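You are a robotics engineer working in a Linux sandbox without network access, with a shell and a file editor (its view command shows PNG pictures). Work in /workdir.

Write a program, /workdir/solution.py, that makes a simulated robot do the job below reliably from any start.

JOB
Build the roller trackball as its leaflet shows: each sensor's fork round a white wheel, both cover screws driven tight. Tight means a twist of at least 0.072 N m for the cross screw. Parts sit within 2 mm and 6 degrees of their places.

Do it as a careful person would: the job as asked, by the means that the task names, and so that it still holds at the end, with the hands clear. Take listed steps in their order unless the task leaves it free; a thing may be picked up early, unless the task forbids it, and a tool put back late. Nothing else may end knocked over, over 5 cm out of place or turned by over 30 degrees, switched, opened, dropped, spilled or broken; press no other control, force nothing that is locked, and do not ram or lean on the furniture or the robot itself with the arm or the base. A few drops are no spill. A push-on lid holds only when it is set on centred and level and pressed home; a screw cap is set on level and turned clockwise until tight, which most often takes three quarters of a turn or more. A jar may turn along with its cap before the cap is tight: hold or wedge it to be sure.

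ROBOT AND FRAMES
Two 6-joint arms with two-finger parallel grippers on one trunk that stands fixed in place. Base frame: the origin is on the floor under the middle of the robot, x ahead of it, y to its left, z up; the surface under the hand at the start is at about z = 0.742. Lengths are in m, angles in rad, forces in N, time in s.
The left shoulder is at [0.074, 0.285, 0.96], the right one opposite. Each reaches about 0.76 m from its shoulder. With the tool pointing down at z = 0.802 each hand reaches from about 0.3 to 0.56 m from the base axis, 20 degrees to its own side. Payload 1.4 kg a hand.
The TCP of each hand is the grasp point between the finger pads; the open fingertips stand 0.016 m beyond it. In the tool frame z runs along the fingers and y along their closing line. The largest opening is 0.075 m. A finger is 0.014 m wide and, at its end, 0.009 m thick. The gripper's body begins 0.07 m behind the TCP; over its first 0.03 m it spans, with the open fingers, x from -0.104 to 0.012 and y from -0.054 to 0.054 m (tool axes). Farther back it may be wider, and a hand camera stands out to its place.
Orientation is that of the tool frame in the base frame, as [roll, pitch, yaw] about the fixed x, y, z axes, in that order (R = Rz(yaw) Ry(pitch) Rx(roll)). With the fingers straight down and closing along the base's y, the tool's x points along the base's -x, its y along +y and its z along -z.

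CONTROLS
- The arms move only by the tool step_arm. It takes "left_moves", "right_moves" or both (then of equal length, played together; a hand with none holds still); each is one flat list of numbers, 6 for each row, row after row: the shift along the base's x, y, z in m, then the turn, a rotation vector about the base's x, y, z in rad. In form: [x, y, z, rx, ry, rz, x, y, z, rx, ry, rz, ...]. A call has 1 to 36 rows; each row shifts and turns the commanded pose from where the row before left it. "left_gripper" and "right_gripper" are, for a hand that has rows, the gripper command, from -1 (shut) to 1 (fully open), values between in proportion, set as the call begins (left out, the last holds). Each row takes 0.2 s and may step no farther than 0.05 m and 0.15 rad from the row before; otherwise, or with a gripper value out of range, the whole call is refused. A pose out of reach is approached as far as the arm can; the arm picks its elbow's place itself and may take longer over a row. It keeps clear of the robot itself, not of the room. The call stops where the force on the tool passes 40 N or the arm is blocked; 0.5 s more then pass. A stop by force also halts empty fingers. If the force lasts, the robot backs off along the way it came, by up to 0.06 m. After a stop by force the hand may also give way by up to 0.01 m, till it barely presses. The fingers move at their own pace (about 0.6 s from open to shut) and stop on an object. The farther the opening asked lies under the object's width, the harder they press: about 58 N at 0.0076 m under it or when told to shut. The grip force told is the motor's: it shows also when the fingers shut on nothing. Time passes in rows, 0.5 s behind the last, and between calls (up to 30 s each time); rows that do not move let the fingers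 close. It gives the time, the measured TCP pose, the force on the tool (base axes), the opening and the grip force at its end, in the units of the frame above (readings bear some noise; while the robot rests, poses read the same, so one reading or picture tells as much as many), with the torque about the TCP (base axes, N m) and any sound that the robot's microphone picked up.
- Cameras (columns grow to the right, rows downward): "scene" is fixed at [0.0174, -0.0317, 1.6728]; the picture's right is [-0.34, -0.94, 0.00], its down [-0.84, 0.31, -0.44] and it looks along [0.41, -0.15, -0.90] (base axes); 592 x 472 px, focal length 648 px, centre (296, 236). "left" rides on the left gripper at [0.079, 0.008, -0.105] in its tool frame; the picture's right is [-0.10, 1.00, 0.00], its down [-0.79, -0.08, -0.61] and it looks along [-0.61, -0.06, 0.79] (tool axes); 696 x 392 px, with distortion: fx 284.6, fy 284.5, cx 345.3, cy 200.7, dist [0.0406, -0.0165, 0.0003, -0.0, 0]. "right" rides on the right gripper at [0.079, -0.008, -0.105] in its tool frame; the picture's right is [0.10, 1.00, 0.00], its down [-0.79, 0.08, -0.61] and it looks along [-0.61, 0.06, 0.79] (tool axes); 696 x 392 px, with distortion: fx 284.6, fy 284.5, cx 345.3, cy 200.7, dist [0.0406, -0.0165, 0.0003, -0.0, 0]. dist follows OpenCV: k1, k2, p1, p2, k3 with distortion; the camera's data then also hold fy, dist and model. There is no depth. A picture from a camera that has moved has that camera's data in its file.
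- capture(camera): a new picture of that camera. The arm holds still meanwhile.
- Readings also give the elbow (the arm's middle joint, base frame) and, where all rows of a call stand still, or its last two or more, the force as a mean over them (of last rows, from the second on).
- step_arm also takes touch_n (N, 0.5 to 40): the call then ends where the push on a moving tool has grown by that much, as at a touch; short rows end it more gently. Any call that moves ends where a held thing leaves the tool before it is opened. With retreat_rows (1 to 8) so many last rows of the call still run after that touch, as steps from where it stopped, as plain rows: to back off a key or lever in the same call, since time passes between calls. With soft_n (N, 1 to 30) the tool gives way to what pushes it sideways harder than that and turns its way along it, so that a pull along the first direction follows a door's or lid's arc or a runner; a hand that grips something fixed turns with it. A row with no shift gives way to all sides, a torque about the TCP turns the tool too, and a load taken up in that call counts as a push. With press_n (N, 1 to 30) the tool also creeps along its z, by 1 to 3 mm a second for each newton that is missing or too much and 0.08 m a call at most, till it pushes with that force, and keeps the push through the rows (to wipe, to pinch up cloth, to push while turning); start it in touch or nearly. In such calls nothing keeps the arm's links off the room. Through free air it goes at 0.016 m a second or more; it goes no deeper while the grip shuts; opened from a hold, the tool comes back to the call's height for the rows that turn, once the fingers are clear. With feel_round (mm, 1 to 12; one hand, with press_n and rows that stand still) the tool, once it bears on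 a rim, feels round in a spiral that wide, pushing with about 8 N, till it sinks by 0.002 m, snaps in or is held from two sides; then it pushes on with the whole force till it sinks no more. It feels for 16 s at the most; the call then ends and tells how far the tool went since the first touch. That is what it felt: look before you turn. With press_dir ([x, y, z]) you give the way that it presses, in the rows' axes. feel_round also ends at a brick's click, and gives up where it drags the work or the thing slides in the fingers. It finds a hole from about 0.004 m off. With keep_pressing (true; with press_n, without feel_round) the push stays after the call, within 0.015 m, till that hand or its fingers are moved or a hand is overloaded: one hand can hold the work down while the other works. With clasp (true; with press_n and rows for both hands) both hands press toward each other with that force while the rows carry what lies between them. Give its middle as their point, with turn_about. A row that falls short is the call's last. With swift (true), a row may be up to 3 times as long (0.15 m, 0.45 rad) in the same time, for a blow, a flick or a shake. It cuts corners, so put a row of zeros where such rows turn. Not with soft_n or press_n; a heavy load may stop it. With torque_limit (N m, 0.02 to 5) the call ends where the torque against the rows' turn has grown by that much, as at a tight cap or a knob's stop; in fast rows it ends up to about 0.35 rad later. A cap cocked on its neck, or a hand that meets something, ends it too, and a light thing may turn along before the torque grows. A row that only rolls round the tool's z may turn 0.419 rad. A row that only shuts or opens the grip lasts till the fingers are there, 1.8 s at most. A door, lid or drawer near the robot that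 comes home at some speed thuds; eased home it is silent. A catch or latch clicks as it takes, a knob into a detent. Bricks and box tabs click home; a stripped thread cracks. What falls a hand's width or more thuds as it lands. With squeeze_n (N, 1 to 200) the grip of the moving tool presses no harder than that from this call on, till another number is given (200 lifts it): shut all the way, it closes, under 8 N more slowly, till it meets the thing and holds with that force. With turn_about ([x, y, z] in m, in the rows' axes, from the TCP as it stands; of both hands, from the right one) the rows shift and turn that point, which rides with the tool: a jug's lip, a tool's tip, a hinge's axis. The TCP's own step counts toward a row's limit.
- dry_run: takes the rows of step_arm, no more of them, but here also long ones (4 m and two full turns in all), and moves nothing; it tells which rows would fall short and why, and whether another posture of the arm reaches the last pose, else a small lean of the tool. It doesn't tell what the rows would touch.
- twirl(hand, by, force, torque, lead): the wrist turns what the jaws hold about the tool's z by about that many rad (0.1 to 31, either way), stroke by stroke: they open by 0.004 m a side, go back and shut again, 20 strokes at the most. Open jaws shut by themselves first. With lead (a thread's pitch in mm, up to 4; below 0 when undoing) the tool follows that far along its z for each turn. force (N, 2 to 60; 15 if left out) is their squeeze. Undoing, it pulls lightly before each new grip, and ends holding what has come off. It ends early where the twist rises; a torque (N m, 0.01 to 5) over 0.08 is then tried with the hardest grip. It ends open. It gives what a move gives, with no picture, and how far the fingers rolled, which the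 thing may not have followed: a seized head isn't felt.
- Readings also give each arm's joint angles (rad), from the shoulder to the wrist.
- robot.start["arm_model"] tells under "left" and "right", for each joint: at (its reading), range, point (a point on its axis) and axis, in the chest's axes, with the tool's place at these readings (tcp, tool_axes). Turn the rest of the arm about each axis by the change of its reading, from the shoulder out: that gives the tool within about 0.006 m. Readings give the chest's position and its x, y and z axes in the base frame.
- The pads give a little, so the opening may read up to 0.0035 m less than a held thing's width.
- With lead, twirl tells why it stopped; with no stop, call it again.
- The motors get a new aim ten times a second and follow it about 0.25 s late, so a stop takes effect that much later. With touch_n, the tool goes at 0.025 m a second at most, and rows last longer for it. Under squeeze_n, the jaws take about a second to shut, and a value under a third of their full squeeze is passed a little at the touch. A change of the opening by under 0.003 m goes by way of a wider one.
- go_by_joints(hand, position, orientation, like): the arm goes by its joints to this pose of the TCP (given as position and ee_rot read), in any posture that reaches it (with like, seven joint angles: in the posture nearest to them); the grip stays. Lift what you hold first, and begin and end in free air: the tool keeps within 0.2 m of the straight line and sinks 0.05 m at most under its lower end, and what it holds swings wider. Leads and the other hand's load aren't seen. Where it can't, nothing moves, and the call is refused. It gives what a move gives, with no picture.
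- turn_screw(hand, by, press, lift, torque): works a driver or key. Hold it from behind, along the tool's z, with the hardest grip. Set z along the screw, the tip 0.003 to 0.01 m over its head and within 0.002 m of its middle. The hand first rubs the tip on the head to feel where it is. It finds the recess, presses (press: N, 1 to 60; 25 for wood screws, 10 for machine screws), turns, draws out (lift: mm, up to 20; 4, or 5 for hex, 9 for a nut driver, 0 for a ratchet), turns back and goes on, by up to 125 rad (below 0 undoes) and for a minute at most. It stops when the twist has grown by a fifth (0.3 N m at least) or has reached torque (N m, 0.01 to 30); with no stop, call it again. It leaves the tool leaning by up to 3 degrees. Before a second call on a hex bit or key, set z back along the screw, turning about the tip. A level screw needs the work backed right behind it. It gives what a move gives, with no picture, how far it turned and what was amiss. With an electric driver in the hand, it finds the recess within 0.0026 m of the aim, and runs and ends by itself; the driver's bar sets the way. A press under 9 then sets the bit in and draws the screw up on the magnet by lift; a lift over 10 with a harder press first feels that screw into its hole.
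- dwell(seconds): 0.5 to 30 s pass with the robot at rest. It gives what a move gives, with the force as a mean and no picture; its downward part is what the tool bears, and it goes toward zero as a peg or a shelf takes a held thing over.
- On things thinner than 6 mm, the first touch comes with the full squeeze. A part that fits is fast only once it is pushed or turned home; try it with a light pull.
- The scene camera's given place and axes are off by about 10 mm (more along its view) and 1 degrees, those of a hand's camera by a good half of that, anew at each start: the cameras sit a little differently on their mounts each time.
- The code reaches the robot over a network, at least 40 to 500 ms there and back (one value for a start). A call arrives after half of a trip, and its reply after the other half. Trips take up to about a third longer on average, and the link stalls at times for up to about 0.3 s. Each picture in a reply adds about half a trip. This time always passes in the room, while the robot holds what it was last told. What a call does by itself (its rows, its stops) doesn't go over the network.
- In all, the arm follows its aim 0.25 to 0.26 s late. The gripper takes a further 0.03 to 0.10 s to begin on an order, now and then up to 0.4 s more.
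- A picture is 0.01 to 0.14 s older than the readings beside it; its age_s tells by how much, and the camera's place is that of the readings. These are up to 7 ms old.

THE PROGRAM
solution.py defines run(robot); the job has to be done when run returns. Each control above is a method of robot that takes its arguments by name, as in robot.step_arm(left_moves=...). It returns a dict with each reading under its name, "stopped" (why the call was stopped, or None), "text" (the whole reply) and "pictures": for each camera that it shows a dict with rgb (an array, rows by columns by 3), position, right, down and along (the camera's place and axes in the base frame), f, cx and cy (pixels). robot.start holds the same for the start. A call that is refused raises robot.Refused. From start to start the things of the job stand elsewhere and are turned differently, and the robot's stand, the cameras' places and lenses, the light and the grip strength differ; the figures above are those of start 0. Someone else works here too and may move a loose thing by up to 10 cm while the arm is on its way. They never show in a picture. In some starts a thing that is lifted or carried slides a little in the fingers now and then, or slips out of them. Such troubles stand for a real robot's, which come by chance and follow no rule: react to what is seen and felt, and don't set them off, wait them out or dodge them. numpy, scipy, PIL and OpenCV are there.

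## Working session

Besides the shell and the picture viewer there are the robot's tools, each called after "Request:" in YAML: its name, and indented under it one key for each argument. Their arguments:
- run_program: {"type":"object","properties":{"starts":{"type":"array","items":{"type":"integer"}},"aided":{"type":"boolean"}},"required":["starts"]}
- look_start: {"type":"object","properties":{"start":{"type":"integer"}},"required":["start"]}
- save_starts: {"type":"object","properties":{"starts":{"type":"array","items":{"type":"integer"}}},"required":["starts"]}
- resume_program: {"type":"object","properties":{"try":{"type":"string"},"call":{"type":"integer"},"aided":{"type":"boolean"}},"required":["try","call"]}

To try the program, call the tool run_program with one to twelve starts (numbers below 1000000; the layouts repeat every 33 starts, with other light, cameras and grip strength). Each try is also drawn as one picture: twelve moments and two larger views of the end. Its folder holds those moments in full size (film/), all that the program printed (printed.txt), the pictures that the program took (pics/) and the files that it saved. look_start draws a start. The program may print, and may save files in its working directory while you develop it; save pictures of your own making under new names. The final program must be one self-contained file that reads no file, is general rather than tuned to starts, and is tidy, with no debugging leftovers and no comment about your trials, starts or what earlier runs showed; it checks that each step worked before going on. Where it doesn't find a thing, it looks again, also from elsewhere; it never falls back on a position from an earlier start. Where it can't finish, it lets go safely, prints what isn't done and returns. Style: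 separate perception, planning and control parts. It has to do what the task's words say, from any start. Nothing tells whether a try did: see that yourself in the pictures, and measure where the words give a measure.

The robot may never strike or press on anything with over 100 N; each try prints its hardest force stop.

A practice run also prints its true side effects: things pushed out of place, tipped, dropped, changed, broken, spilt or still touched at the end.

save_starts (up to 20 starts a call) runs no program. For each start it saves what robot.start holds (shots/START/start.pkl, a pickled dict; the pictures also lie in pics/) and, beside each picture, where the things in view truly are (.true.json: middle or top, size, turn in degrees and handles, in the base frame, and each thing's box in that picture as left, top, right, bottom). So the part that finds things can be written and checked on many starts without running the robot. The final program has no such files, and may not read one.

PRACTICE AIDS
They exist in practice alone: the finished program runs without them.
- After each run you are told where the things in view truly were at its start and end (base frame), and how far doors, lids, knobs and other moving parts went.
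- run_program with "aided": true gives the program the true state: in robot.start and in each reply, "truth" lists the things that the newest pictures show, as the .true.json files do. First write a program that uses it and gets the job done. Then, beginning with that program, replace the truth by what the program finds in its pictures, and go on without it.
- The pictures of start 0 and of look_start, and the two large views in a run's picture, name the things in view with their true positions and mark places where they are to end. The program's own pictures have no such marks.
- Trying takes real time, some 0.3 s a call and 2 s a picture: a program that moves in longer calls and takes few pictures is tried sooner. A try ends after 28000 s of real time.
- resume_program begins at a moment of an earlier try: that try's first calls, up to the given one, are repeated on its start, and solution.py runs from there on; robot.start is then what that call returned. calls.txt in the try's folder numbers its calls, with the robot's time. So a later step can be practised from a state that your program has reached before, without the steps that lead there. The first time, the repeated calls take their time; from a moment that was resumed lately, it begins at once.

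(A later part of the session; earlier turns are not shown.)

```bash
cd /workdir; cat src/d_*.py src/e_*.py
```

```text
# ======================================================================================
# Perception
# ======================================================================================

class Picture:
    """A hand camera's picture, with its colours scaled so that the table has its usual tint."""

    def __init__(self, data, gain=np.ones(3)):
        self.rgb = data["rgb"].astype(np.float32) / 255 * np.float32(gain)
        self.focal = np.array([data["f"], data.get("fy", data["f"])])
        self.centre = np.array([data["cx"], data["cy"]])
        self.distortion = np.array(data.get("dist", np.zeros(5)), float)
        self.height, self.width = self.rgb.shape[:2]
        self.softened = {}

    def rebalance(self, gain):
        self.rgb, self.softened = self.rgb * np.float32(gain), {}

    def project(self, points):
        """Pixels of points that are given in the camera's frame."""
        x, y = np.moveaxis(points[..., :2] / np.maximum(points[..., 2:], 1e-3), -1, 0)
        k1, k2, p1, p2, k3 = self.distortion
        r2 = np.minimum(x * x + y * y, 3.0)
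        scale = 1 + r2 * (k1 + r2 * (k2 + r2 * k3))
        bent = np.stack([x * scale + 2 * p1 * x * y + p2 * (r2 + 2 * x * x),
                         y * scale + 2 * p2 * x * y + p1 * (r2 + 2 * y * y)], -1)
        return bent * self.focal + self.centre

    def rays(self, pixels):
        """Unit rays, in the camera's frame, through pixels."""
        pixels = np.asarray(pixels, float).reshape(-1, 2)
        rays = np.c_[(pixels - self.centre) / self.focal, np.ones(len(pixels))]
        for _ in range(4):
            rays[:, :2] += (pixels - self.project(rays)) / self.focal
        return unit(rays)

    def holds(self, pixels, margin=3):
        return ((pixels > margin) & (pixels < [self.width - 1 - margin, self.height - 1 - margin])).all(-1)

    def sample(self, pixels, blur=0.0):
        """Colours at a two-dimensional array of pixels."""
        if blur not in self.softened:
            self.softened[blur] = cv2.GaussianBlur(self.rgb, (0, 0), blur) if blur else self.rgb
        return cv2.remap(self.softened[blur], pixels.astype(np.float32), None, cv2.INTER_LINEAR,
                         borderMode=cv2.BORDER_REPLICATE)


def cast_into(bodies, rays, up):
    """Depth and expected colour along camera rays; bodies are (shape, pose in the camera's frame)."""
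    depth = np.full(len(rays), np.inf)
    colour = np.tile(COLOURS["table"], (len(rays), 1))
    for shape, frame in bodies:
        reach, piece, normal = shape.cast(inverse(frame)[:3, 3], rays @ frame[:3, :3])
        hit = reach < depth
        light = 0.55 + 0.45 * np.clip(normal[hit] @ (up @ frame[:3, :3]), 0, 1)
        depth[hit] = reach[hit]
        colour[hit] = np.array([COLOURS[name] for name in shape.materials])[piece[hit]] * light[:, None]
    return depth, colour


class Edges:
    """The edges that a shape should show in a picture, with the change of colour across each."""

    def __init__(self, picture, shape, frame, others, up):
        self.picture = picture
        index = shape.outline(inverse(frame)[:3, 3])
        points = apply(frame, shape.points[index])
        tangents = shape.tangents[index] @ frame[:3, :3].T
        sideways = np.cross(tangents, unit(points))
        keep = (points[:, 2] > 0.02) & picture.holds(picture.project(points)) & (np.linalg.norm(sideways, axis=1) > 0.2)
        index, points, tangents, sideways = index[keep], points[keep], tangents[keep], unit(sideways[keep])
        rays, count = unit(points), len(points)
        aside = sideways * 0.7 / picture.focal[0]
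        depth, colour = cast_into([(shape, frame)] + list(others),
                                  unit(np.vstack([rays, rays - aside, rays + aside])), up)
        before, after = colour[count:2 * count], colour[2 * count:]
        change = (after - before) / (0.25 + (after + before).mean(1, keepdims=True) / 2)
        change = change + 1.0 * (change - change.mean(1, keepdims=True))
        shiny = np.isnan(change[:, 0])
        depth = depth.reshape(3, count) - np.linalg.norm(points, axis=1)
        stepped = np.abs(np.minimum(depth[1], 1) - np.minimum(depth[2], 1)) > 1.5 * MM
        plain = np.isnan(before[:, 0]) != np.isnan(after[:, 0])
        keep = (depth[0] > -0.15 * MM) & np.where(shiny, stepped | plain, np.linalg.norm(change, axis=1) > 0.42)
        self.index, self.shiny = index[keep], shiny[keep]
        self.change = unit(np.where(shiny[:, None], 1.0, change)[keep])
        self.points = shape.points[self.index]
        self.pixels = picture.project(points[keep])
        along = unit(picture.project(points[keep] + 1e-4 * tangents[keep]) - self.pixels)
        self.normals = np.c_[-along[:, 1], along[:, 0]]
        flip = ((picture.project(points[keep] + 1e-4 * sideways[keep]) - self.pixels) * self.normals).sum(1) < 0
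        self.normals[flip] *= -1

    def response(self, reach, blur):
        """How well the picture shows each edge, at offsets along its normal."""
        offsets = np.arange(-reach - 1, reach + 1.01, 0.5)
        line = self.pixels[:, None] + offsets[None, :, None] * self.normals[:, None]
        along = self.normals[:, None, ::-1] * [1, -1]
        profile = sum(self.picture.sample(line + k * along, blur) for k in (-0.9, 0, 0.9)) / 3
        slope = (profile[:, 2:] - profile[:, :-2]) * (1 + blur) / (0.25 + profile.mean((1, 2)))[:, None, None]
        response = np.einsum("nkc,nc->nk", slope, self.change)
        response[self.shiny] = np.linalg.norm(slope[self.shiny], axis=2)
        return offsets[1:-1], response

    def search(self, reach, blur):
        """Finds each edge's nearest strong match: sets its offset (pixels) and its weight."""
        offsets, response = self.response(reach, blur)
        left, middle, right = response[:, :-2], response[:, 1:-1], response[:, 2:]
        merit = np.where((middle >= left) & (middle > right), np.clip(middle, 0, 0.6), 0)
        best = (merit * np.exp(-0.5 * (offsets[1:-1] / (0.7 * reach)) ** 2)).argmax(1)
        rows = np.arange(len(best))
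        left, middle, right = left[rows, best], middle[rows, best], right[rows, best]
        self.offsets = offsets[1:-1][best] + np.clip(0.25 * (right - left) / np.maximum(2 * middle - left - right, 1e-6), -0.5, 0.5)
        self.weights = np.clip((merit[rows, best] - 0.04) / 0.16, 0, 1)
        self.targets = self.pixels + self.offsets[:, None] * self.normals

    def best_shift(self, reach):
        """The shift of the whole outline, in pixels, at which the picture agrees with it most."""
        offsets, response = self.response(int(1.42 * reach) + 1, 1.0)
        response = np.clip(response, -0.1, 0.3)
        grid = np.array(list(itertools.product(np.arange(-reach, reach + 0.1), repeat=2)))
        column = np.rint((self.normals @ grid.T - offsets[0]) * 2).astype(int)
        merit = np.take_along_axis(response, column, 1).sum(0)
        return grid[(merit * (1 - 0.1 * (grid ** 2).sum(1) / reach ** 2)).argmax()]

    def misfit(self, frame):
        """Residuals (pixels) at a pose, and their derivatives by a step in the shape's own frame."""
        points = apply(frame, self.points)
        residuals = ((self.picture.project(points) - self.targets) * self.normals).sum(1)
        scaled = self.normals * self.picture.focal / points[:, 2:]
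        gradient = np.c_[scaled, -(scaled * points[:, :2]).sum(1) / points[:, 2]] @ frame[:3, :3]
        return residuals, np.c_[gradient, np.cross(self.points, gradient)]


class Fit:
    """A shape's pose in a camera's frame, how sure it is, and what share of its edges was found."""

    def __init__(self, frame, information=np.zeros((6, 6)), share=0.0, count=0):
        self.frame, self.information, self.share, self.count = frame, information, share, count


def fit_shape(picture, shape, guess, spread, others=(), up=None, reach=6, start=None):
    """Refines a guessed pose; spread is its uncertainty (six values or a covariance, own frame)."""
    up = guess[:3, 2] if up is None else up
    prior = np.linalg.inv(np.diag(np.square(spread)) if np.ndim(spread) == 1 else spread)
    frame, swell = guess if start is None else start, 0.0
    for stage, (width, blur) in enumerate([(4, 1.0), (2.5, 0.6), (1.5, 0.0), (1.5, 0.0)]):
        edges = Edges(picture, shape, frame, others, up)
        if len(edges.index) < 8:
            return Fit(guess)
        slid = np.zeros(len(edges.index))
        if stage == 0 and reach > 2:
            slide = edges.best_shift(reach)
            edges.pixels, slid = edges.pixels + slide, edges.normals @ slide
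        edges.search(width, blur)
        polarity = np.where(edges.shiny, 0, edges.change.sum(1) / np.sqrt(3))
        noise = 0.25 * np.sqrt(1 + len(edges.index) / 25) * (1 + blur)
        for iteration in range(5):
            residuals, slopes = edges.misfit(frame)
            residuals = residuals + swell * polarity
            judged = residuals + slid if iteration == 0 else residuals
            weights = edges.weights / (1 + (judged / (0.3 * width)) ** 2) ** 2 / noise ** 2
            slopes = np.c_[slopes, polarity]
            normal = slopes.T @ (slopes * weights[:, None])
            pull = slopes.T @ (residuals * weights) + np.r_[prior @ step_of(inverse(guess) @ frame), swell * 25]
            normal[6, 6] += 25
            information = normal[:6, :6] - np.outer(normal[6, :6], normal[6, :6]) / normal[6, 6]
            normal[:6, :6] += prior
            step = -np.linalg.solve(normal, pull)
            frame, swell = frame @ nudge(step), swell + step[6]
    found = edges.weights * (np.abs(residuals) < 0.8)
    return Fit(frame, information, found.mean() / shape.clarity, found.sum())


def refit(picture, shape, guess, spread, others, up, reach, start=None):
    """Fits once with a wide search and, where that was wide, again from its result."""
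    fit = fit_shape(picture, shape, guess, spread, others, up, reach, start)
    return fit_shape(picture, shape, guess, spread, others, up, 3, fit.frame) if reach > 4 else fit


class Thing:
    """A thing's shape and its pose, in the base frame or on the thing or hand that carries it."""

    def __init__(self, name, shape, frame, carrier=None):
        self.name, self.shape, self.frame, self.carrier = name, shape, frame, carrier
        self.lost, self.grip = False, None

    def where(self):
        return self.frame if self.carrier is None else self.carrier.where() @ self.frame

    def root(self):
        """The thing on the table, or the hand, that bears this one."""
        return self.carrier.root() if isinstance(self.carrier, Thing) else self.carrier or self

    def hand_over(self, carrier):
        """Changes the carrier and keeps the place."""
        self.frame = self.where() if carrier is None else inverse(carrier.where()) @ self.where()
        self.carrier = carrier

    def correct(self, step):
        self.frame = self.frame @ nudge(step)


class Hand:
    """Where a hand truly is: its joint readings, their errors, and its camera's true mount."""

    # A joint's error has a lasting part, a part that grows with its angle, and a passing part.
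    LASTING = np.array([20, 30, 30, 50, 50, 60]) * 1e-3
    GROWING = np.array([25, 30, 30, 30, 30, 20]) * 1e-3
    PASSING = np.array([4, 6, 6, 6, 5, 5]) * 1e-3
    USUAL = np.array([0.5, 0.5, 1.6, 1.0, 1.57, 0.0])

    def __init__(self, name, start):
        self.name = name
        self.chain = Chain(start["arm_model"][name], np.array(start["chest position"]))
        self.errors = np.zeros(18)
        self.note(start)
        self.last_seen = self.read
        data = start["pictures"][name]
        axes = Rotation.from_matrix(np.array([data["right"], data["down"], data["along"]]).T).as_matrix()
        self.mount = inverse(self.chain.tool_at(self.read)) @ pose(data["position"], axes)
        self.mount_spread = None
        self.gain = np.ones(3)

    def note(self, reply):
        tool = pose(reply[self.name + "_position"], Rotation.from_euler("xyz", reply[self.name + "_ee_rot"]).as_matrix())
        self.read, self.opening = self.chain.solve(tool), reply[self.name + "_width"]

    def true_of(self, read):
        return read + self.errors[:6] + self.errors[6:12] * (read - self.USUAL) + self.errors[12:]

    def read_of(self, joints):
        return (joints - self.errors[:6] - self.errors[12:] + self.errors[6:12] * self.USUAL) / (1 + self.errors[6:12])

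    def joints(self):
        return self.true_of(self.read)

    def where(self):
        return self.chain.tool_at(self.joints())

    def shape(self):
        return jaws(round(self.opening / MM * 2) / 2)

    def correct(self, step):
        self.errors += step

    def calibrate(self, picture):
        """Works out the camera's mount from how it sees the fingers."""
        guess, spread, starts = inverse(self.mount), self.mount_spread, [(0, 3)]
        if spread is None:
            spread = adjoint(self.mount) @ np.diag(np.square([4e-3, 4e-3, 10e-3, 0.01, 0.01, 0.01])) @ adjoint(self.mount).T
            starts = [(depth, 30) for depth in range(-18, 19, 6)]
        fit = max((refit(picture, self.shape(), guess, spread, (), -guess[:3, 2], reach, shift(z=depth * MM) @ guess)
                   for depth, reach in starts), key=lambda fit: fit.share)
        if fit.share > 0.52:
            self.mount = inverse(fit.frame)
            self.mount_spread = np.linalg.inv(np.linalg.inv(spread) + 0.5 * fit.information)


class View:
    """A picture together with the hand that took it and the readings of that moment."""

    def __init__(self, hand, picture):
        self.hand, self.picture = hand, picture
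        self.read, self.jaws = hand.read, hand.shape()

    def open(self):
        return open_pixels(self)

    def tints(self):
        return tints_of(self)

    def joints(self):
        return self.hand.true_of(self.read)

    def camera(self):
        return self.hand.chain.tool_at(self.joints()) @ self.hand.mount

    def shows(self, points):
        """Which of some points lie in the picture and not behind the hand's own fingers."""
        local = apply(inverse(self.camera()), points)
        pixels = self.picture.project(local)[None].astype(np.float32)
        return (cv2.remap(self.open, pixels, None, cv2.INTER_NEAREST)[0] > 0) & (local[:, 2] > 0.02)


class World:
    """What the program believes: a Kalman filter over the arms' errors and the things on the table."""

    LYING = np.array([0, 0, 0.2 * MM, 0.1 * DEG, 0.1 * DEG, 0])

    def __init__(self, start):
        self.hands = {name: Hand(name, start) for name in HANDS}
        self.things = {}
        self.slots = {}
        self.covariance = np.zeros((0, 0))
        for hand in self.hands.values():
            self.enrol(hand, np.r_[Hand.LASTING, Hand.GROWING, Hand.PASSING])

    def enrol(self, owner, spread):
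        """Starts afresh the filter's estimate of a hand or a thing."""
        if owner not in self.slots:
            self.slots[owner] = np.arange(len(spread)) + len(self.covariance)
            self.covariance = np.pad(self.covariance, (0, len(spread)))
        slot = self.slots[owner]
        self.covariance[slot], self.covariance[:, slot] = 0, 0
        self.covariance[slot, slot] = np.square(spread)

    def set_down(self, thing, slack=5 * MM):
        """Takes a thing as lying on the table, about where it is believed to be."""
        thing.hand_over(None)
        self.things[thing.name] = thing
        self.enrol(thing, np.hypot(self.LYING, [slack, slack, 0, 0, 0, slack * 10]))
        if thing.shape is DRIVER:
            self.loosen(thing, [0, 0, 1.5 * MM, 0, 2 * DEG, 0])
        if thing.shape is BALL:
            self.loosen(thing, [0, 0, 3 * MM, 0, 0, 0])

    def loosen(self, thing, spread):
        slot = self.slots[thing]
        self.covariance[slot, slot] += np.square(spread)

    def turn_over(self, thing, angle):
        """Turns the frame of a thing on the table about its upright axis, and its uncertainty with it."""
        slot, back = self.slots[thing], adjoint(turn(z=-angle))
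        thing.frame = thing.frame @ turn(z=angle)
        self.covariance[slot] = back @ self.covariance[slot]
        self.covariance[:, slot] = self.covariance[:, slot] @ back.T

    def age(self, view):
        """The passing part of an arm's errors fades as the arm moves on."""
        hand, slot = view.hand, self.slots[view.hand][12:]
        keep = np.exp(-np.abs(view.read - hand.last_seen).max() / 0.7 - 0.015)
        hand.last_seen = view.read
        hand.errors[12:] *= keep
        self.covariance[slot] *= keep
        self.covariance[:, slot] *= keep
        self.covariance[slot, slot] += (1 - keep ** 2) * Hand.PASSING ** 2

    def bodies(self, view, without=None):
        """Everything that may hide an edge, in the camera's frame."""
        back = inverse(view.camera())
        bodies = [(thing.shape, back @ thing.where()) for thing in self.things.values()
                  if without is None or thing.name != without.name]
        bodies += [(hand.shape(), back @ hand.where()) for hand in self.hands.values() if hand is not view.hand]
        return bodies + [(view.jaws, inverse(view.hand.mount))]

    def sensitivity(self, view, thing):
        """How the thing's pose in the picture changes with each entry of the filter."""
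        matrix = np.zeros((6, len(self.covariance)))
        if thing in self.slots:
            matrix[:, self.slots[thing]] = np.eye(6)
        chain, joints = view.hand.chain, view.joints()
        moving = adjoint(inverse(thing.frame) @ pose(chain.tool_at(joints)[:3, 3])) @ chain.jacobian(joints)
        matrix[:, self.slots[view.hand]] = -np.hstack([moving, moving * (view.read - Hand.USUAL), moving])
        return matrix

    def doubt(self, view, thing):
        """The covariance of a thing's pose in a picture, in the thing's own frame."""
        matrix = self.sensitivity(view, thing)
        return matrix @ self.covariance @ matrix.T + np.diag(np.square([0.1 * MM] * 3 + [0.05 * DEG] * 3))

    def match(self, view, thing, spread, start=None):
        """Fits a thing's shape to a picture, without changing any belief."""
        back = inverse(view.camera())
        guess = back @ thing.where()
        doubt = np.sqrt(np.diag(spread)[:3].max()) if np.ndim(spread) == 2 else max(spread[:3])
        reach = int(np.clip(2.5 * doubt * view.picture.focal[0] / np.linalg.norm(guess[:3, 3]), 3, 16))
        return refit(view.picture, thing.shape, guess, spread, self.bodies(view, thing), back[:3, 2],
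                     reach if start is None else 3, start)

    def observe(self, view, thing, start=None, least=0.45):
        """Updates the filter from a thing on the table; returns its fit if the picture shows it."""
        matrix, spread = self.sensitivity(view, thing), self.doubt(view, thing)
        fit = self.match(view, thing, spread, start)
        if fit.share < least or fit.count < 15:
            return None
        precision = np.linalg.inv(spread)
        gain = self.covariance @ matrix.T @ precision
        change = gain @ step_of(inverse(thing.frame) @ view.camera() @ fit.frame)
        self.covariance -= gain @ (spread - np.linalg.inv(precision + fit.information)) @ gain.T
        for owner, slot in self.slots.items():
            if getattr(owner, "carrier", None) is None:
                owner.correct(change[slot])
        return fit

    def inspect(self, view, thing, spread, least=0.33):
        """Updates a thing's pose on its carrier; returns its fit if the picture shows it."""
        fit = self.match(view, thing, spread)
        if fit.share < least or fit.count < 10:
            return None
        thing.frame = inverse(thing.carrier.where()) @ view.camera() @ fit.frame
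        return fit
```

```bash
cd /workdir; cat src/f_*.py src/g_*.py
```

```text
UNSEEN, BARE, DARK, PALE, BLUE, GREEN, RED, OTHER = range(8)
TINTS = dict(grey=DARK, black=DARK, ring=DARK, rubber=DARK, chrome=DARK, cream=PALE, white=PALE, blue=BLUE,
             handle=BLUE, green=GREEN, red=RED)
AGREEMENT = np.maximum(np.eye(8), 0.1)
AGREEMENT[BARE, BARE + 1:] = AGREEMENT[BARE + 1:, BARE] = -0.3
AGREEMENT[:, UNSEEN] = 0.2


class Grid:
    """Square cells over the part of the table that the arms can reach."""

    CORNER = np.array([0.05, -0.68])

    def __init__(self, cell):
        self.cell = cell
        self.size = (round(0.78 / cell), round(1.3 / cell))

    def places(self, cells):
        return self.CORNER + (np.asarray(cells) + 0.5) * self.cell

    def cells(self, places):
        index = ((np.asarray(places)[..., :2] - self.CORNER) / self.cell).astype(int)
        return np.clip(index[..., 0], 0, self.size[0] - 1), np.clip(index[..., 1], 0, self.size[1] - 1)

    def disc(self, radius):
        return cv2.getStructuringElement(cv2.MORPH_ELLIPSE, (2 * round(radius / self.cell) + 1,) * 2)


CHART = Grid(3 * MM)


def silhouette(picture, bodies, margin, tint=None):
    """The pixels that bodies (shape, pose in the camera's frame) cover, or only their pieces of one tint."""
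    mask = np.zeros((picture.height, picture.width), np.uint8)
    for shape, frame in bodies:
        for points, material in shape.pieces:
            points = apply(frame, points * MM)
            points = points[points[:, 2] > 0.01]
            if len(points) > 2 and tint in (None, TINTS.get(material)):
                pixels = np.clip(picture.project(points), -2000, 2000).round().astype(np.int32)
                cv2.fillConvexPoly(mask, cv2.convexHull(pixels), 1)
    return cv2.dilate(mask, np.ones((2 * margin + 1,) * 2, np.uint8)) > 0


def chart_of(view, image, height):
    """An image redrawn from above, as if all that it shows lay at one height over the table."""
    places = CHART.places(np.indices(CHART.size).reshape(2, -1).T)
    points = np.c_[places, np.full(len(places), TABLE + height)]
    camera = view.camera()
    local = apply(inverse(camera), points)
    pixels = view.picture.project(local)
    steep = np.linalg.norm(places - camera[:2, 3], axis=1) < 2.0 * (camera[2, 3] - TABLE)
    pixels[~steep | (local[:, 2] < 0.5 * np.linalg.norm(local, axis=1))] = -1
    return cv2.remap(image, pixels.reshape(*CHART.size, 2).astype(np.float32), None, cv2.INTER_NEAREST)


def open_pixels(view):
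    """A mask of the pixels that the camera's own hand leaves free."""
    mask = silhouette(view.picture, [(view.jaws, inverse(view.hand.mount))], 5)
    rows = np.flatnonzero(mask.mean(1) > 0.45)
    mask[rows[0] if len(rows) else -40:] = True
    return np.uint8(~mask)


def work_area(view):
    """The colours that a picture shows in the middle of the table."""
    rgb = chart_of(view, view.picture.rgb * view.open[..., None], 0)
    rows, columns = CHART.cells([(0.22, -0.5), (0.5, 0.3)])
    rgb = rgb[slice(*rows), slice(*columns)]
    return rgb[rgb.min(2) > 0.15]


def white_balance(views):
    """The gains that give the commonest colour in a camera's pictures the table's tint."""
    rgb = np.vstack([work_area(view) for view in views]) / COLOURS["table"]
    tint = np.log(rgb[:, [0, 2]] / rgb[:, 1:2])
    counts, reds, blues = np.histogram2d(*tint.T, bins=60, range=[(-0.3, 0.3)] * 2)
    red, blue = np.unravel_index(cv2.GaussianBlur(counts, (0, 0), 2).argmax(), counts.shape)
    usual = tint[np.linalg.norm(tint - [reds[red], blues[blue]], axis=1) < 0.06].mean(0)
    return np.exp([-usual[0], 0, -usual[1]])


def tints_of(view):
    """Sorts the pixels of a picture from high up into a few classes of colour."""
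    rgb = work_area(view) / COLOURS["table"]
    plain = rgb[np.abs(np.log(rgb / rgb[:, 1:2])).max(1) < 0.05, 1]
    table = COLOURS["table"] * (np.percentile(plain, 60) if len(plain) > 50 else 1.0)
    level = np.log(cv2.GaussianBlur(view.picture.rgb, (0, 0), 0.7) / table + 0.15)
    light, red, blue = level[..., 1], level[..., 0] - level[..., 1], level[..., 2] - level[..., 1]
    tints = np.select([view.open == 0, red > 0.55, (red < -0.18) & (blue < -0.15), (blue > 0.13) & (red < -0.06),
                       (red > 0.07) & (blue > -0.35) & (light > np.where(blue < -0.09, -0.5, 0.15)),
                       light < -0.8, np.abs(blue) > 0.16,
                       red > 0.04 + 0.04 * np.clip(light + 0.4, 0, 0.5)],
                      [UNSEEN, RED, GREEN, BLUE, PALE, DARK, OTHER, DARK], BARE)
    return tints.astype(np.uint8)


@functools.lru_cache(maxsize=None)
def sketch(shape):
    """A shape from above: points on it and round it, their classes of colour, and their weights."""
    low, high = shape.corners.min(0) - 14 * MM, shape.corners.max(0) + 14 * MM
    places = np.array(list(itertools.product(*(np.arange(low[k], high[k], 3.5 * MM) for k in (0, 1)))))
    depth, piece, _ = shape.cast(50 * UP, unit(np.c_[places, np.full(len(places), -50)]))
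    tints = np.array([TINTS.get(shape.materials[index], OTHER) if index >= 0 else BARE for index in piece])
    heights = 50 - depth[piece >= 0]
    gaps, nearest = cKDTree(places[piece >= 0]).query(places)
    keep = (tints != OTHER) & ((piece >= 0) | ((gaps > 6 * MM) & (gaps < 13 * MM)))
    weights = np.bincount(tints[keep])[tints[keep]] ** -0.5
    return np.c_[places, heights[nearest]][keep], tints[keep], weights / weights.sum()


def agreement(view, shape, frames):
    """How well a picture's colours agree with a shape at each of some poses."""
    points, expected, weights = sketch(shape)
    local = apply(inverse(view.camera()) @ np.array(frames), points)
    seen = cv2.remap(view.tints, view.picture.project(local).astype(np.float32), None, cv2.INTER_NEAREST)
    return AGREEMENT[expected, seen] @ weights


def propose_large(view, shape, lying):
    """Poses at which a large shape's colours agree with the picture, the best first."""
    points, expected, weights = sketch(shape)
    chart = chart_of(view, view.tints, apply(lying, points)[:, 2].mean())
    layers = {tint: cv2.blur(np.float32(AGREEMENT[tint, chart]), (3, 3))[::2, ::2] for tint in set(expected)}
    half = int(np.linalg.norm(points[:, :2], axis=1).max() / (2 * CHART.cell)) + 1
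    yaws, scores = np.arange(0, 360, 7.5) * DEG, []
    for yaw in yaws:
        cells = np.rint(apply(turn(z=yaw), points)[:, :2] / (2 * CHART.cell)).astype(int) + half
        scores.append(0)
        for tint, layer in layers.items():
            kernel = np.zeros((2 * half + 1,) * 2, np.float32)
            np.add.at(kernel, tuple(cells[expected == tint].T), weights[expected == tint])
            scores[-1] = scores[-1] + cv2.filter2D(layer, -1, kernel, borderType=cv2.BORDER_CONSTANT)
    scores, found = np.array(scores), []
    floor = max(0.42, 0.75 * scores.max())
    while len(found) < 4 and scores.max() > floor:
        index, row, column = np.unravel_index(scores.argmax(), scores.shape)
        scores[np.abs(wrap(yaws - yaws[index])) < 0.7, max(row - 10, 0):row + 11, max(column - 10, 0):column + 11] = 0
        frame = flat(*CHART.places((2 * row, 2 * column)), yaws[index])
        for step in (5, 5, 2.5, 2.5):
            tries = [frame @ spot(x, y, 0, 0.7 * yaw) for x, y, yaw in itertools.product((0, -step, step), repeat=3)]
            frame = tries[agreement(view, shape, np.array(tries) @ lying).argmax()]
        found.append(frame @ lying)
    return found


def propose_small(view, tints, tint, height, areas):
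    """Places, at a height over the table, of the blobs of one colour and of a fitting area."""
    _, _, stats, middles = cv2.connectedComponentsWithStats(cv2.dilate(np.uint8(tints == tint), np.ones((2, 2))))
    camera, found = view.camera(), []
    for (_, _, width, tall, area), middle in zip(stats[1:], middles[1:]):
        local = view.picture.rays(middle - 0.5)[0]
        ray = camera[:3, :3] @ local
        reach = (TABLE + height - camera[2, 3]) / min(ray[2], -1e-3)
        size = area * (reach / view.picture.focal[0]) ** 2 * local[2] ** 3
        if ray[2] < -0.42 and areas[0] < size / MM ** 2 < areas[1] and area > 0.3 * max(width, tall) ** 2:
            found.append(camera[:3, 3] + reach * ray)
    return found


def levelled(frame, lying=np.eye(4)):
    """The nearest pose at which a thing lies on the table in its usual way."""
    frame = frame @ inverse(lying)
    return flat(*frame[:2, 3], yaw_of(frame)) @ lying


def footprint(thing):
    outline = np.int32(CHART.cells(apply(thing.where(), thing.shape.corners)))[::-1].T.copy()
    return cv2.fillConvexPoly(np.zeros(CHART.size, np.uint8), cv2.convexHull(outline), 1) > 0


def large_patches(mask, area):
    _, labels, stats, _ = cv2.connectedComponentsWithStats(np.uint8(mask))
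    return (labels > 0) & (stats[labels, cv2.CC_STAT_AREA] * CHART.cell ** 2 > area)


class Survey:
    """Finds the things of the job in views from high up, and charts whatever else is in the way."""

    PROPOSED = np.diag(np.square([5 * MM, 5 * MM, 1 * MM, 0.2 * DEG, 0.5 * DEG, 4 * DEG]))

    def __init__(self, world):
        self.world, self.views = world, []
        self.heights = np.zeros(CHART.size)
        self.bare = np.zeros(CHART.size, bool)
        self.wanted = [Thing("housing", HOUSING, None), Thing("cover", COVER, None),
                       Thing("rest", LOADED_REST, None), Thing("driver", DRIVER, None)]

    def take_in(self, views):
        """Works through a new set of views."""
        self.views = views
        for hand in self.world.hands.values():
            own = [view for view in views if view.hand is hand]
            if own and hand.mount_spread is None:
                hand.gain = white_balance(own)
                for view in own:
                    view.picture.rebalance(hand.gain)
                    hand.calibrate(view.picture)
                    del view.open
        unseen = set(self.wanted)
        for least, things in ((0.62, self.wanted), (0.47, unseen)):
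            for view in views if things else ():
                self.world.age(view)
                unseen -= {thing for thing in list(things) if self.sight(view, thing, least)}
        for cover in self.wanted:
            if cover.shape is COVER and cover not in unseen and self.hole_shade(cover, np.pi / 2) < self.hole_shade(cover, 0):
                self.world.turn_over(cover, np.pi / 2)
        return [thing.name for thing in unseen]

    def hole_shade(self, cover, angle):
        """How light the views are where the cover's holes would be, were it turned by an angle."""
        holes = apply(cover.where() @ turn(z=angle), np.c_[SCREW_HOLES, (23.1, 23.1)] * MM)
        around = np.array(list(itertools.product(np.arange(-3, 3.1) * MM, np.arange(-3, 3.1) * MM, [0])))
        shades = [view.picture.sample(view.picture.project(apply(inverse(view.camera()), hole + around * scale))[None]).mean(-1)
                  for view in self.views for hole in holes[view.shows(holes)] for scale in (1, 3)]
        return np.median([near.min() / np.median(wide) for near, wide in zip(shades[::2], shades[1::2])] or [1])

    def sight(self, view, thing, least):
        """Looks for a large thing where it is believed to be, then all over the picture."""
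        world, known = self.world, thing.name in self.world.things
        if known:
            doubt = world.doubt(view, thing)
            if view.shows(apply(thing.where(), thing.shape.points)).mean() < 0.3 and not thing.lost:
                return False
            if np.diag(doubt)[:2].max() < (9 * MM) ** 2 and world.observe(view, thing, least=least - 0.08):
                return True
        lying = LYING_DRIVER if thing.shape is DRIVER else np.eye(4)
        trials = [Thing(thing.name, thing.shape, frame) for frame in propose_large(view, thing.shape, lying)]
        fits = [world.match(view, trial, world.doubt(view, trial) + self.PROPOSED) for trial in trials]
        fit = max(fits, key=lambda fit: fit.share * np.sqrt(fit.count), default=None)
        if fit is None or fit.share < least or fit.count < 130:
            return False
        frame = view.camera() @ fit.frame
        if known and thing.shape is COVER and abs(wrap(yaw_of(frame) - yaw_of(thing.frame))) > 0.8:
            frame = frame @ turn(z=np.pi / 2 * np.round((yaw_of(thing.frame) - yaw_of(frame)) / (np.pi / 2)))
        step = step_of(inverse(thing.frame) @ frame) if known else None
        if not known or step @ np.linalg.solve(doubt + self.PROPOSED, step) > 25:
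            thing.frame = levelled(frame, lying)
            world.set_down(thing, 0.05)
        return world.observe(view, thing, inverse(view.camera()) @ frame, least - 0.08) is not None

    def unexplained(self, view, tint=None):
        """A picture's classes of colour, without the pixels in which known things (or their pieces of a tint) show."""
        return np.where(silhouette(view.picture, self.world.bodies(view), 4, tint), np.uint8(UNSEEN), view.tints)

    def blobs(self, tint, height, areas):
        """Places where the views agree on a blob of one colour that no known thing explains, the surest first."""
        sightings, charts = [], []
        for view in self.views:
            tints = self.unexplained(view, tint)
            sightings += propose_small(view, tints, tint, height, areas)
            charts.append(chart_of(view, tints, height))
        ranked = []
        while sightings:
            gaps = np.linalg.norm(np.array(sightings)[:, None] - sightings, axis=2)
            gaps = gaps[(gaps < 12 * MM).sum(1).argmax()]
            place = np.median(np.array(sightings)[gaps < 12 * MM], 0)
            open_views = sum(chart[CHART.cells(place)] != UNSEEN for chart in charts)
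            ranked.append(((gaps < 12 * MM).sum() / (open_views + 1.5), place))
            sightings = [sighting for sighting, gap in zip(sightings, gaps) if gap > 20 * MM]
        return [place for merit, place in sorted(ranked, key=lambda entry: -entry[0]) if merit > 0.12]

    def identify(self, view, shape, place, lyings=(np.eye(4),)):
        """The best fit of a small shape near a place, over its yaws and its ways of lying."""
        trials = [Thing("unknown", shape, flat(*place[:2], yaw * DEG) @ lying)
                  for lying in lyings for yaw in range(0, 360, 360 if shape is BALL else 20)]
        spread = np.diag(np.square([5 * MM, 5 * MM, 4 * MM if shape is BALL else 1 * MM, 1 * DEG, 1 * DEG, 10 * DEG]))
        return max((self.world.match(view, trial, spread) for trial in trials), key=lambda fit: fit.share * np.sqrt(fit.count))

    def chart(self):
        """Charts the bare table, and how high the things may be that hide the rest of it."""
        bare, busy = np.zeros(CHART.size, bool), np.zeros(CHART.size, bool)
        for view in self.views:
            chart = chart_of(view, self.unexplained(view), 0)
            bare |= cv2.morphologyEx(np.uint8(chart == BARE), cv2.MORPH_OPEN, CHART.disc(9 * MM)) > 0
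            busy |= chart > BARE
        for thing in self.world.things.values():
            bare |= cv2.dilate(np.uint8(footprint(thing)), CHART.disc(12 * MM)) > 0
        far = CHART.places(np.indices(CHART.size).transpose(1, 2, 0))[..., 0] > 0.62
        bare &= ~far | large_patches(bare, 0.01)
        solid = np.uint8((busy | far) & ~bare & (np.cumsum(bare, 0) > 8))
        solid = cv2.morphologyEx(solid, cv2.MORPH_OPEN, CHART.disc(12 * MM))
        depth = cv2.distanceTransform(solid, cv2.DIST_L2, 5) * CHART.cell
        signs = large_patches(solid & far, 0.02)
        for row in range(len(signs) - 2, 0, -1):
            signs[row] |= signs[row + 1] & (solid[row] > 0)
        depth = np.maximum(depth, np.cumsum(signs, 0) * CHART.cell)
        self.heights = np.minimum(np.maximum(np.minimum(6 * depth, 0.04), 2.75 * depth), 0.27)
        self.bare = bare
```

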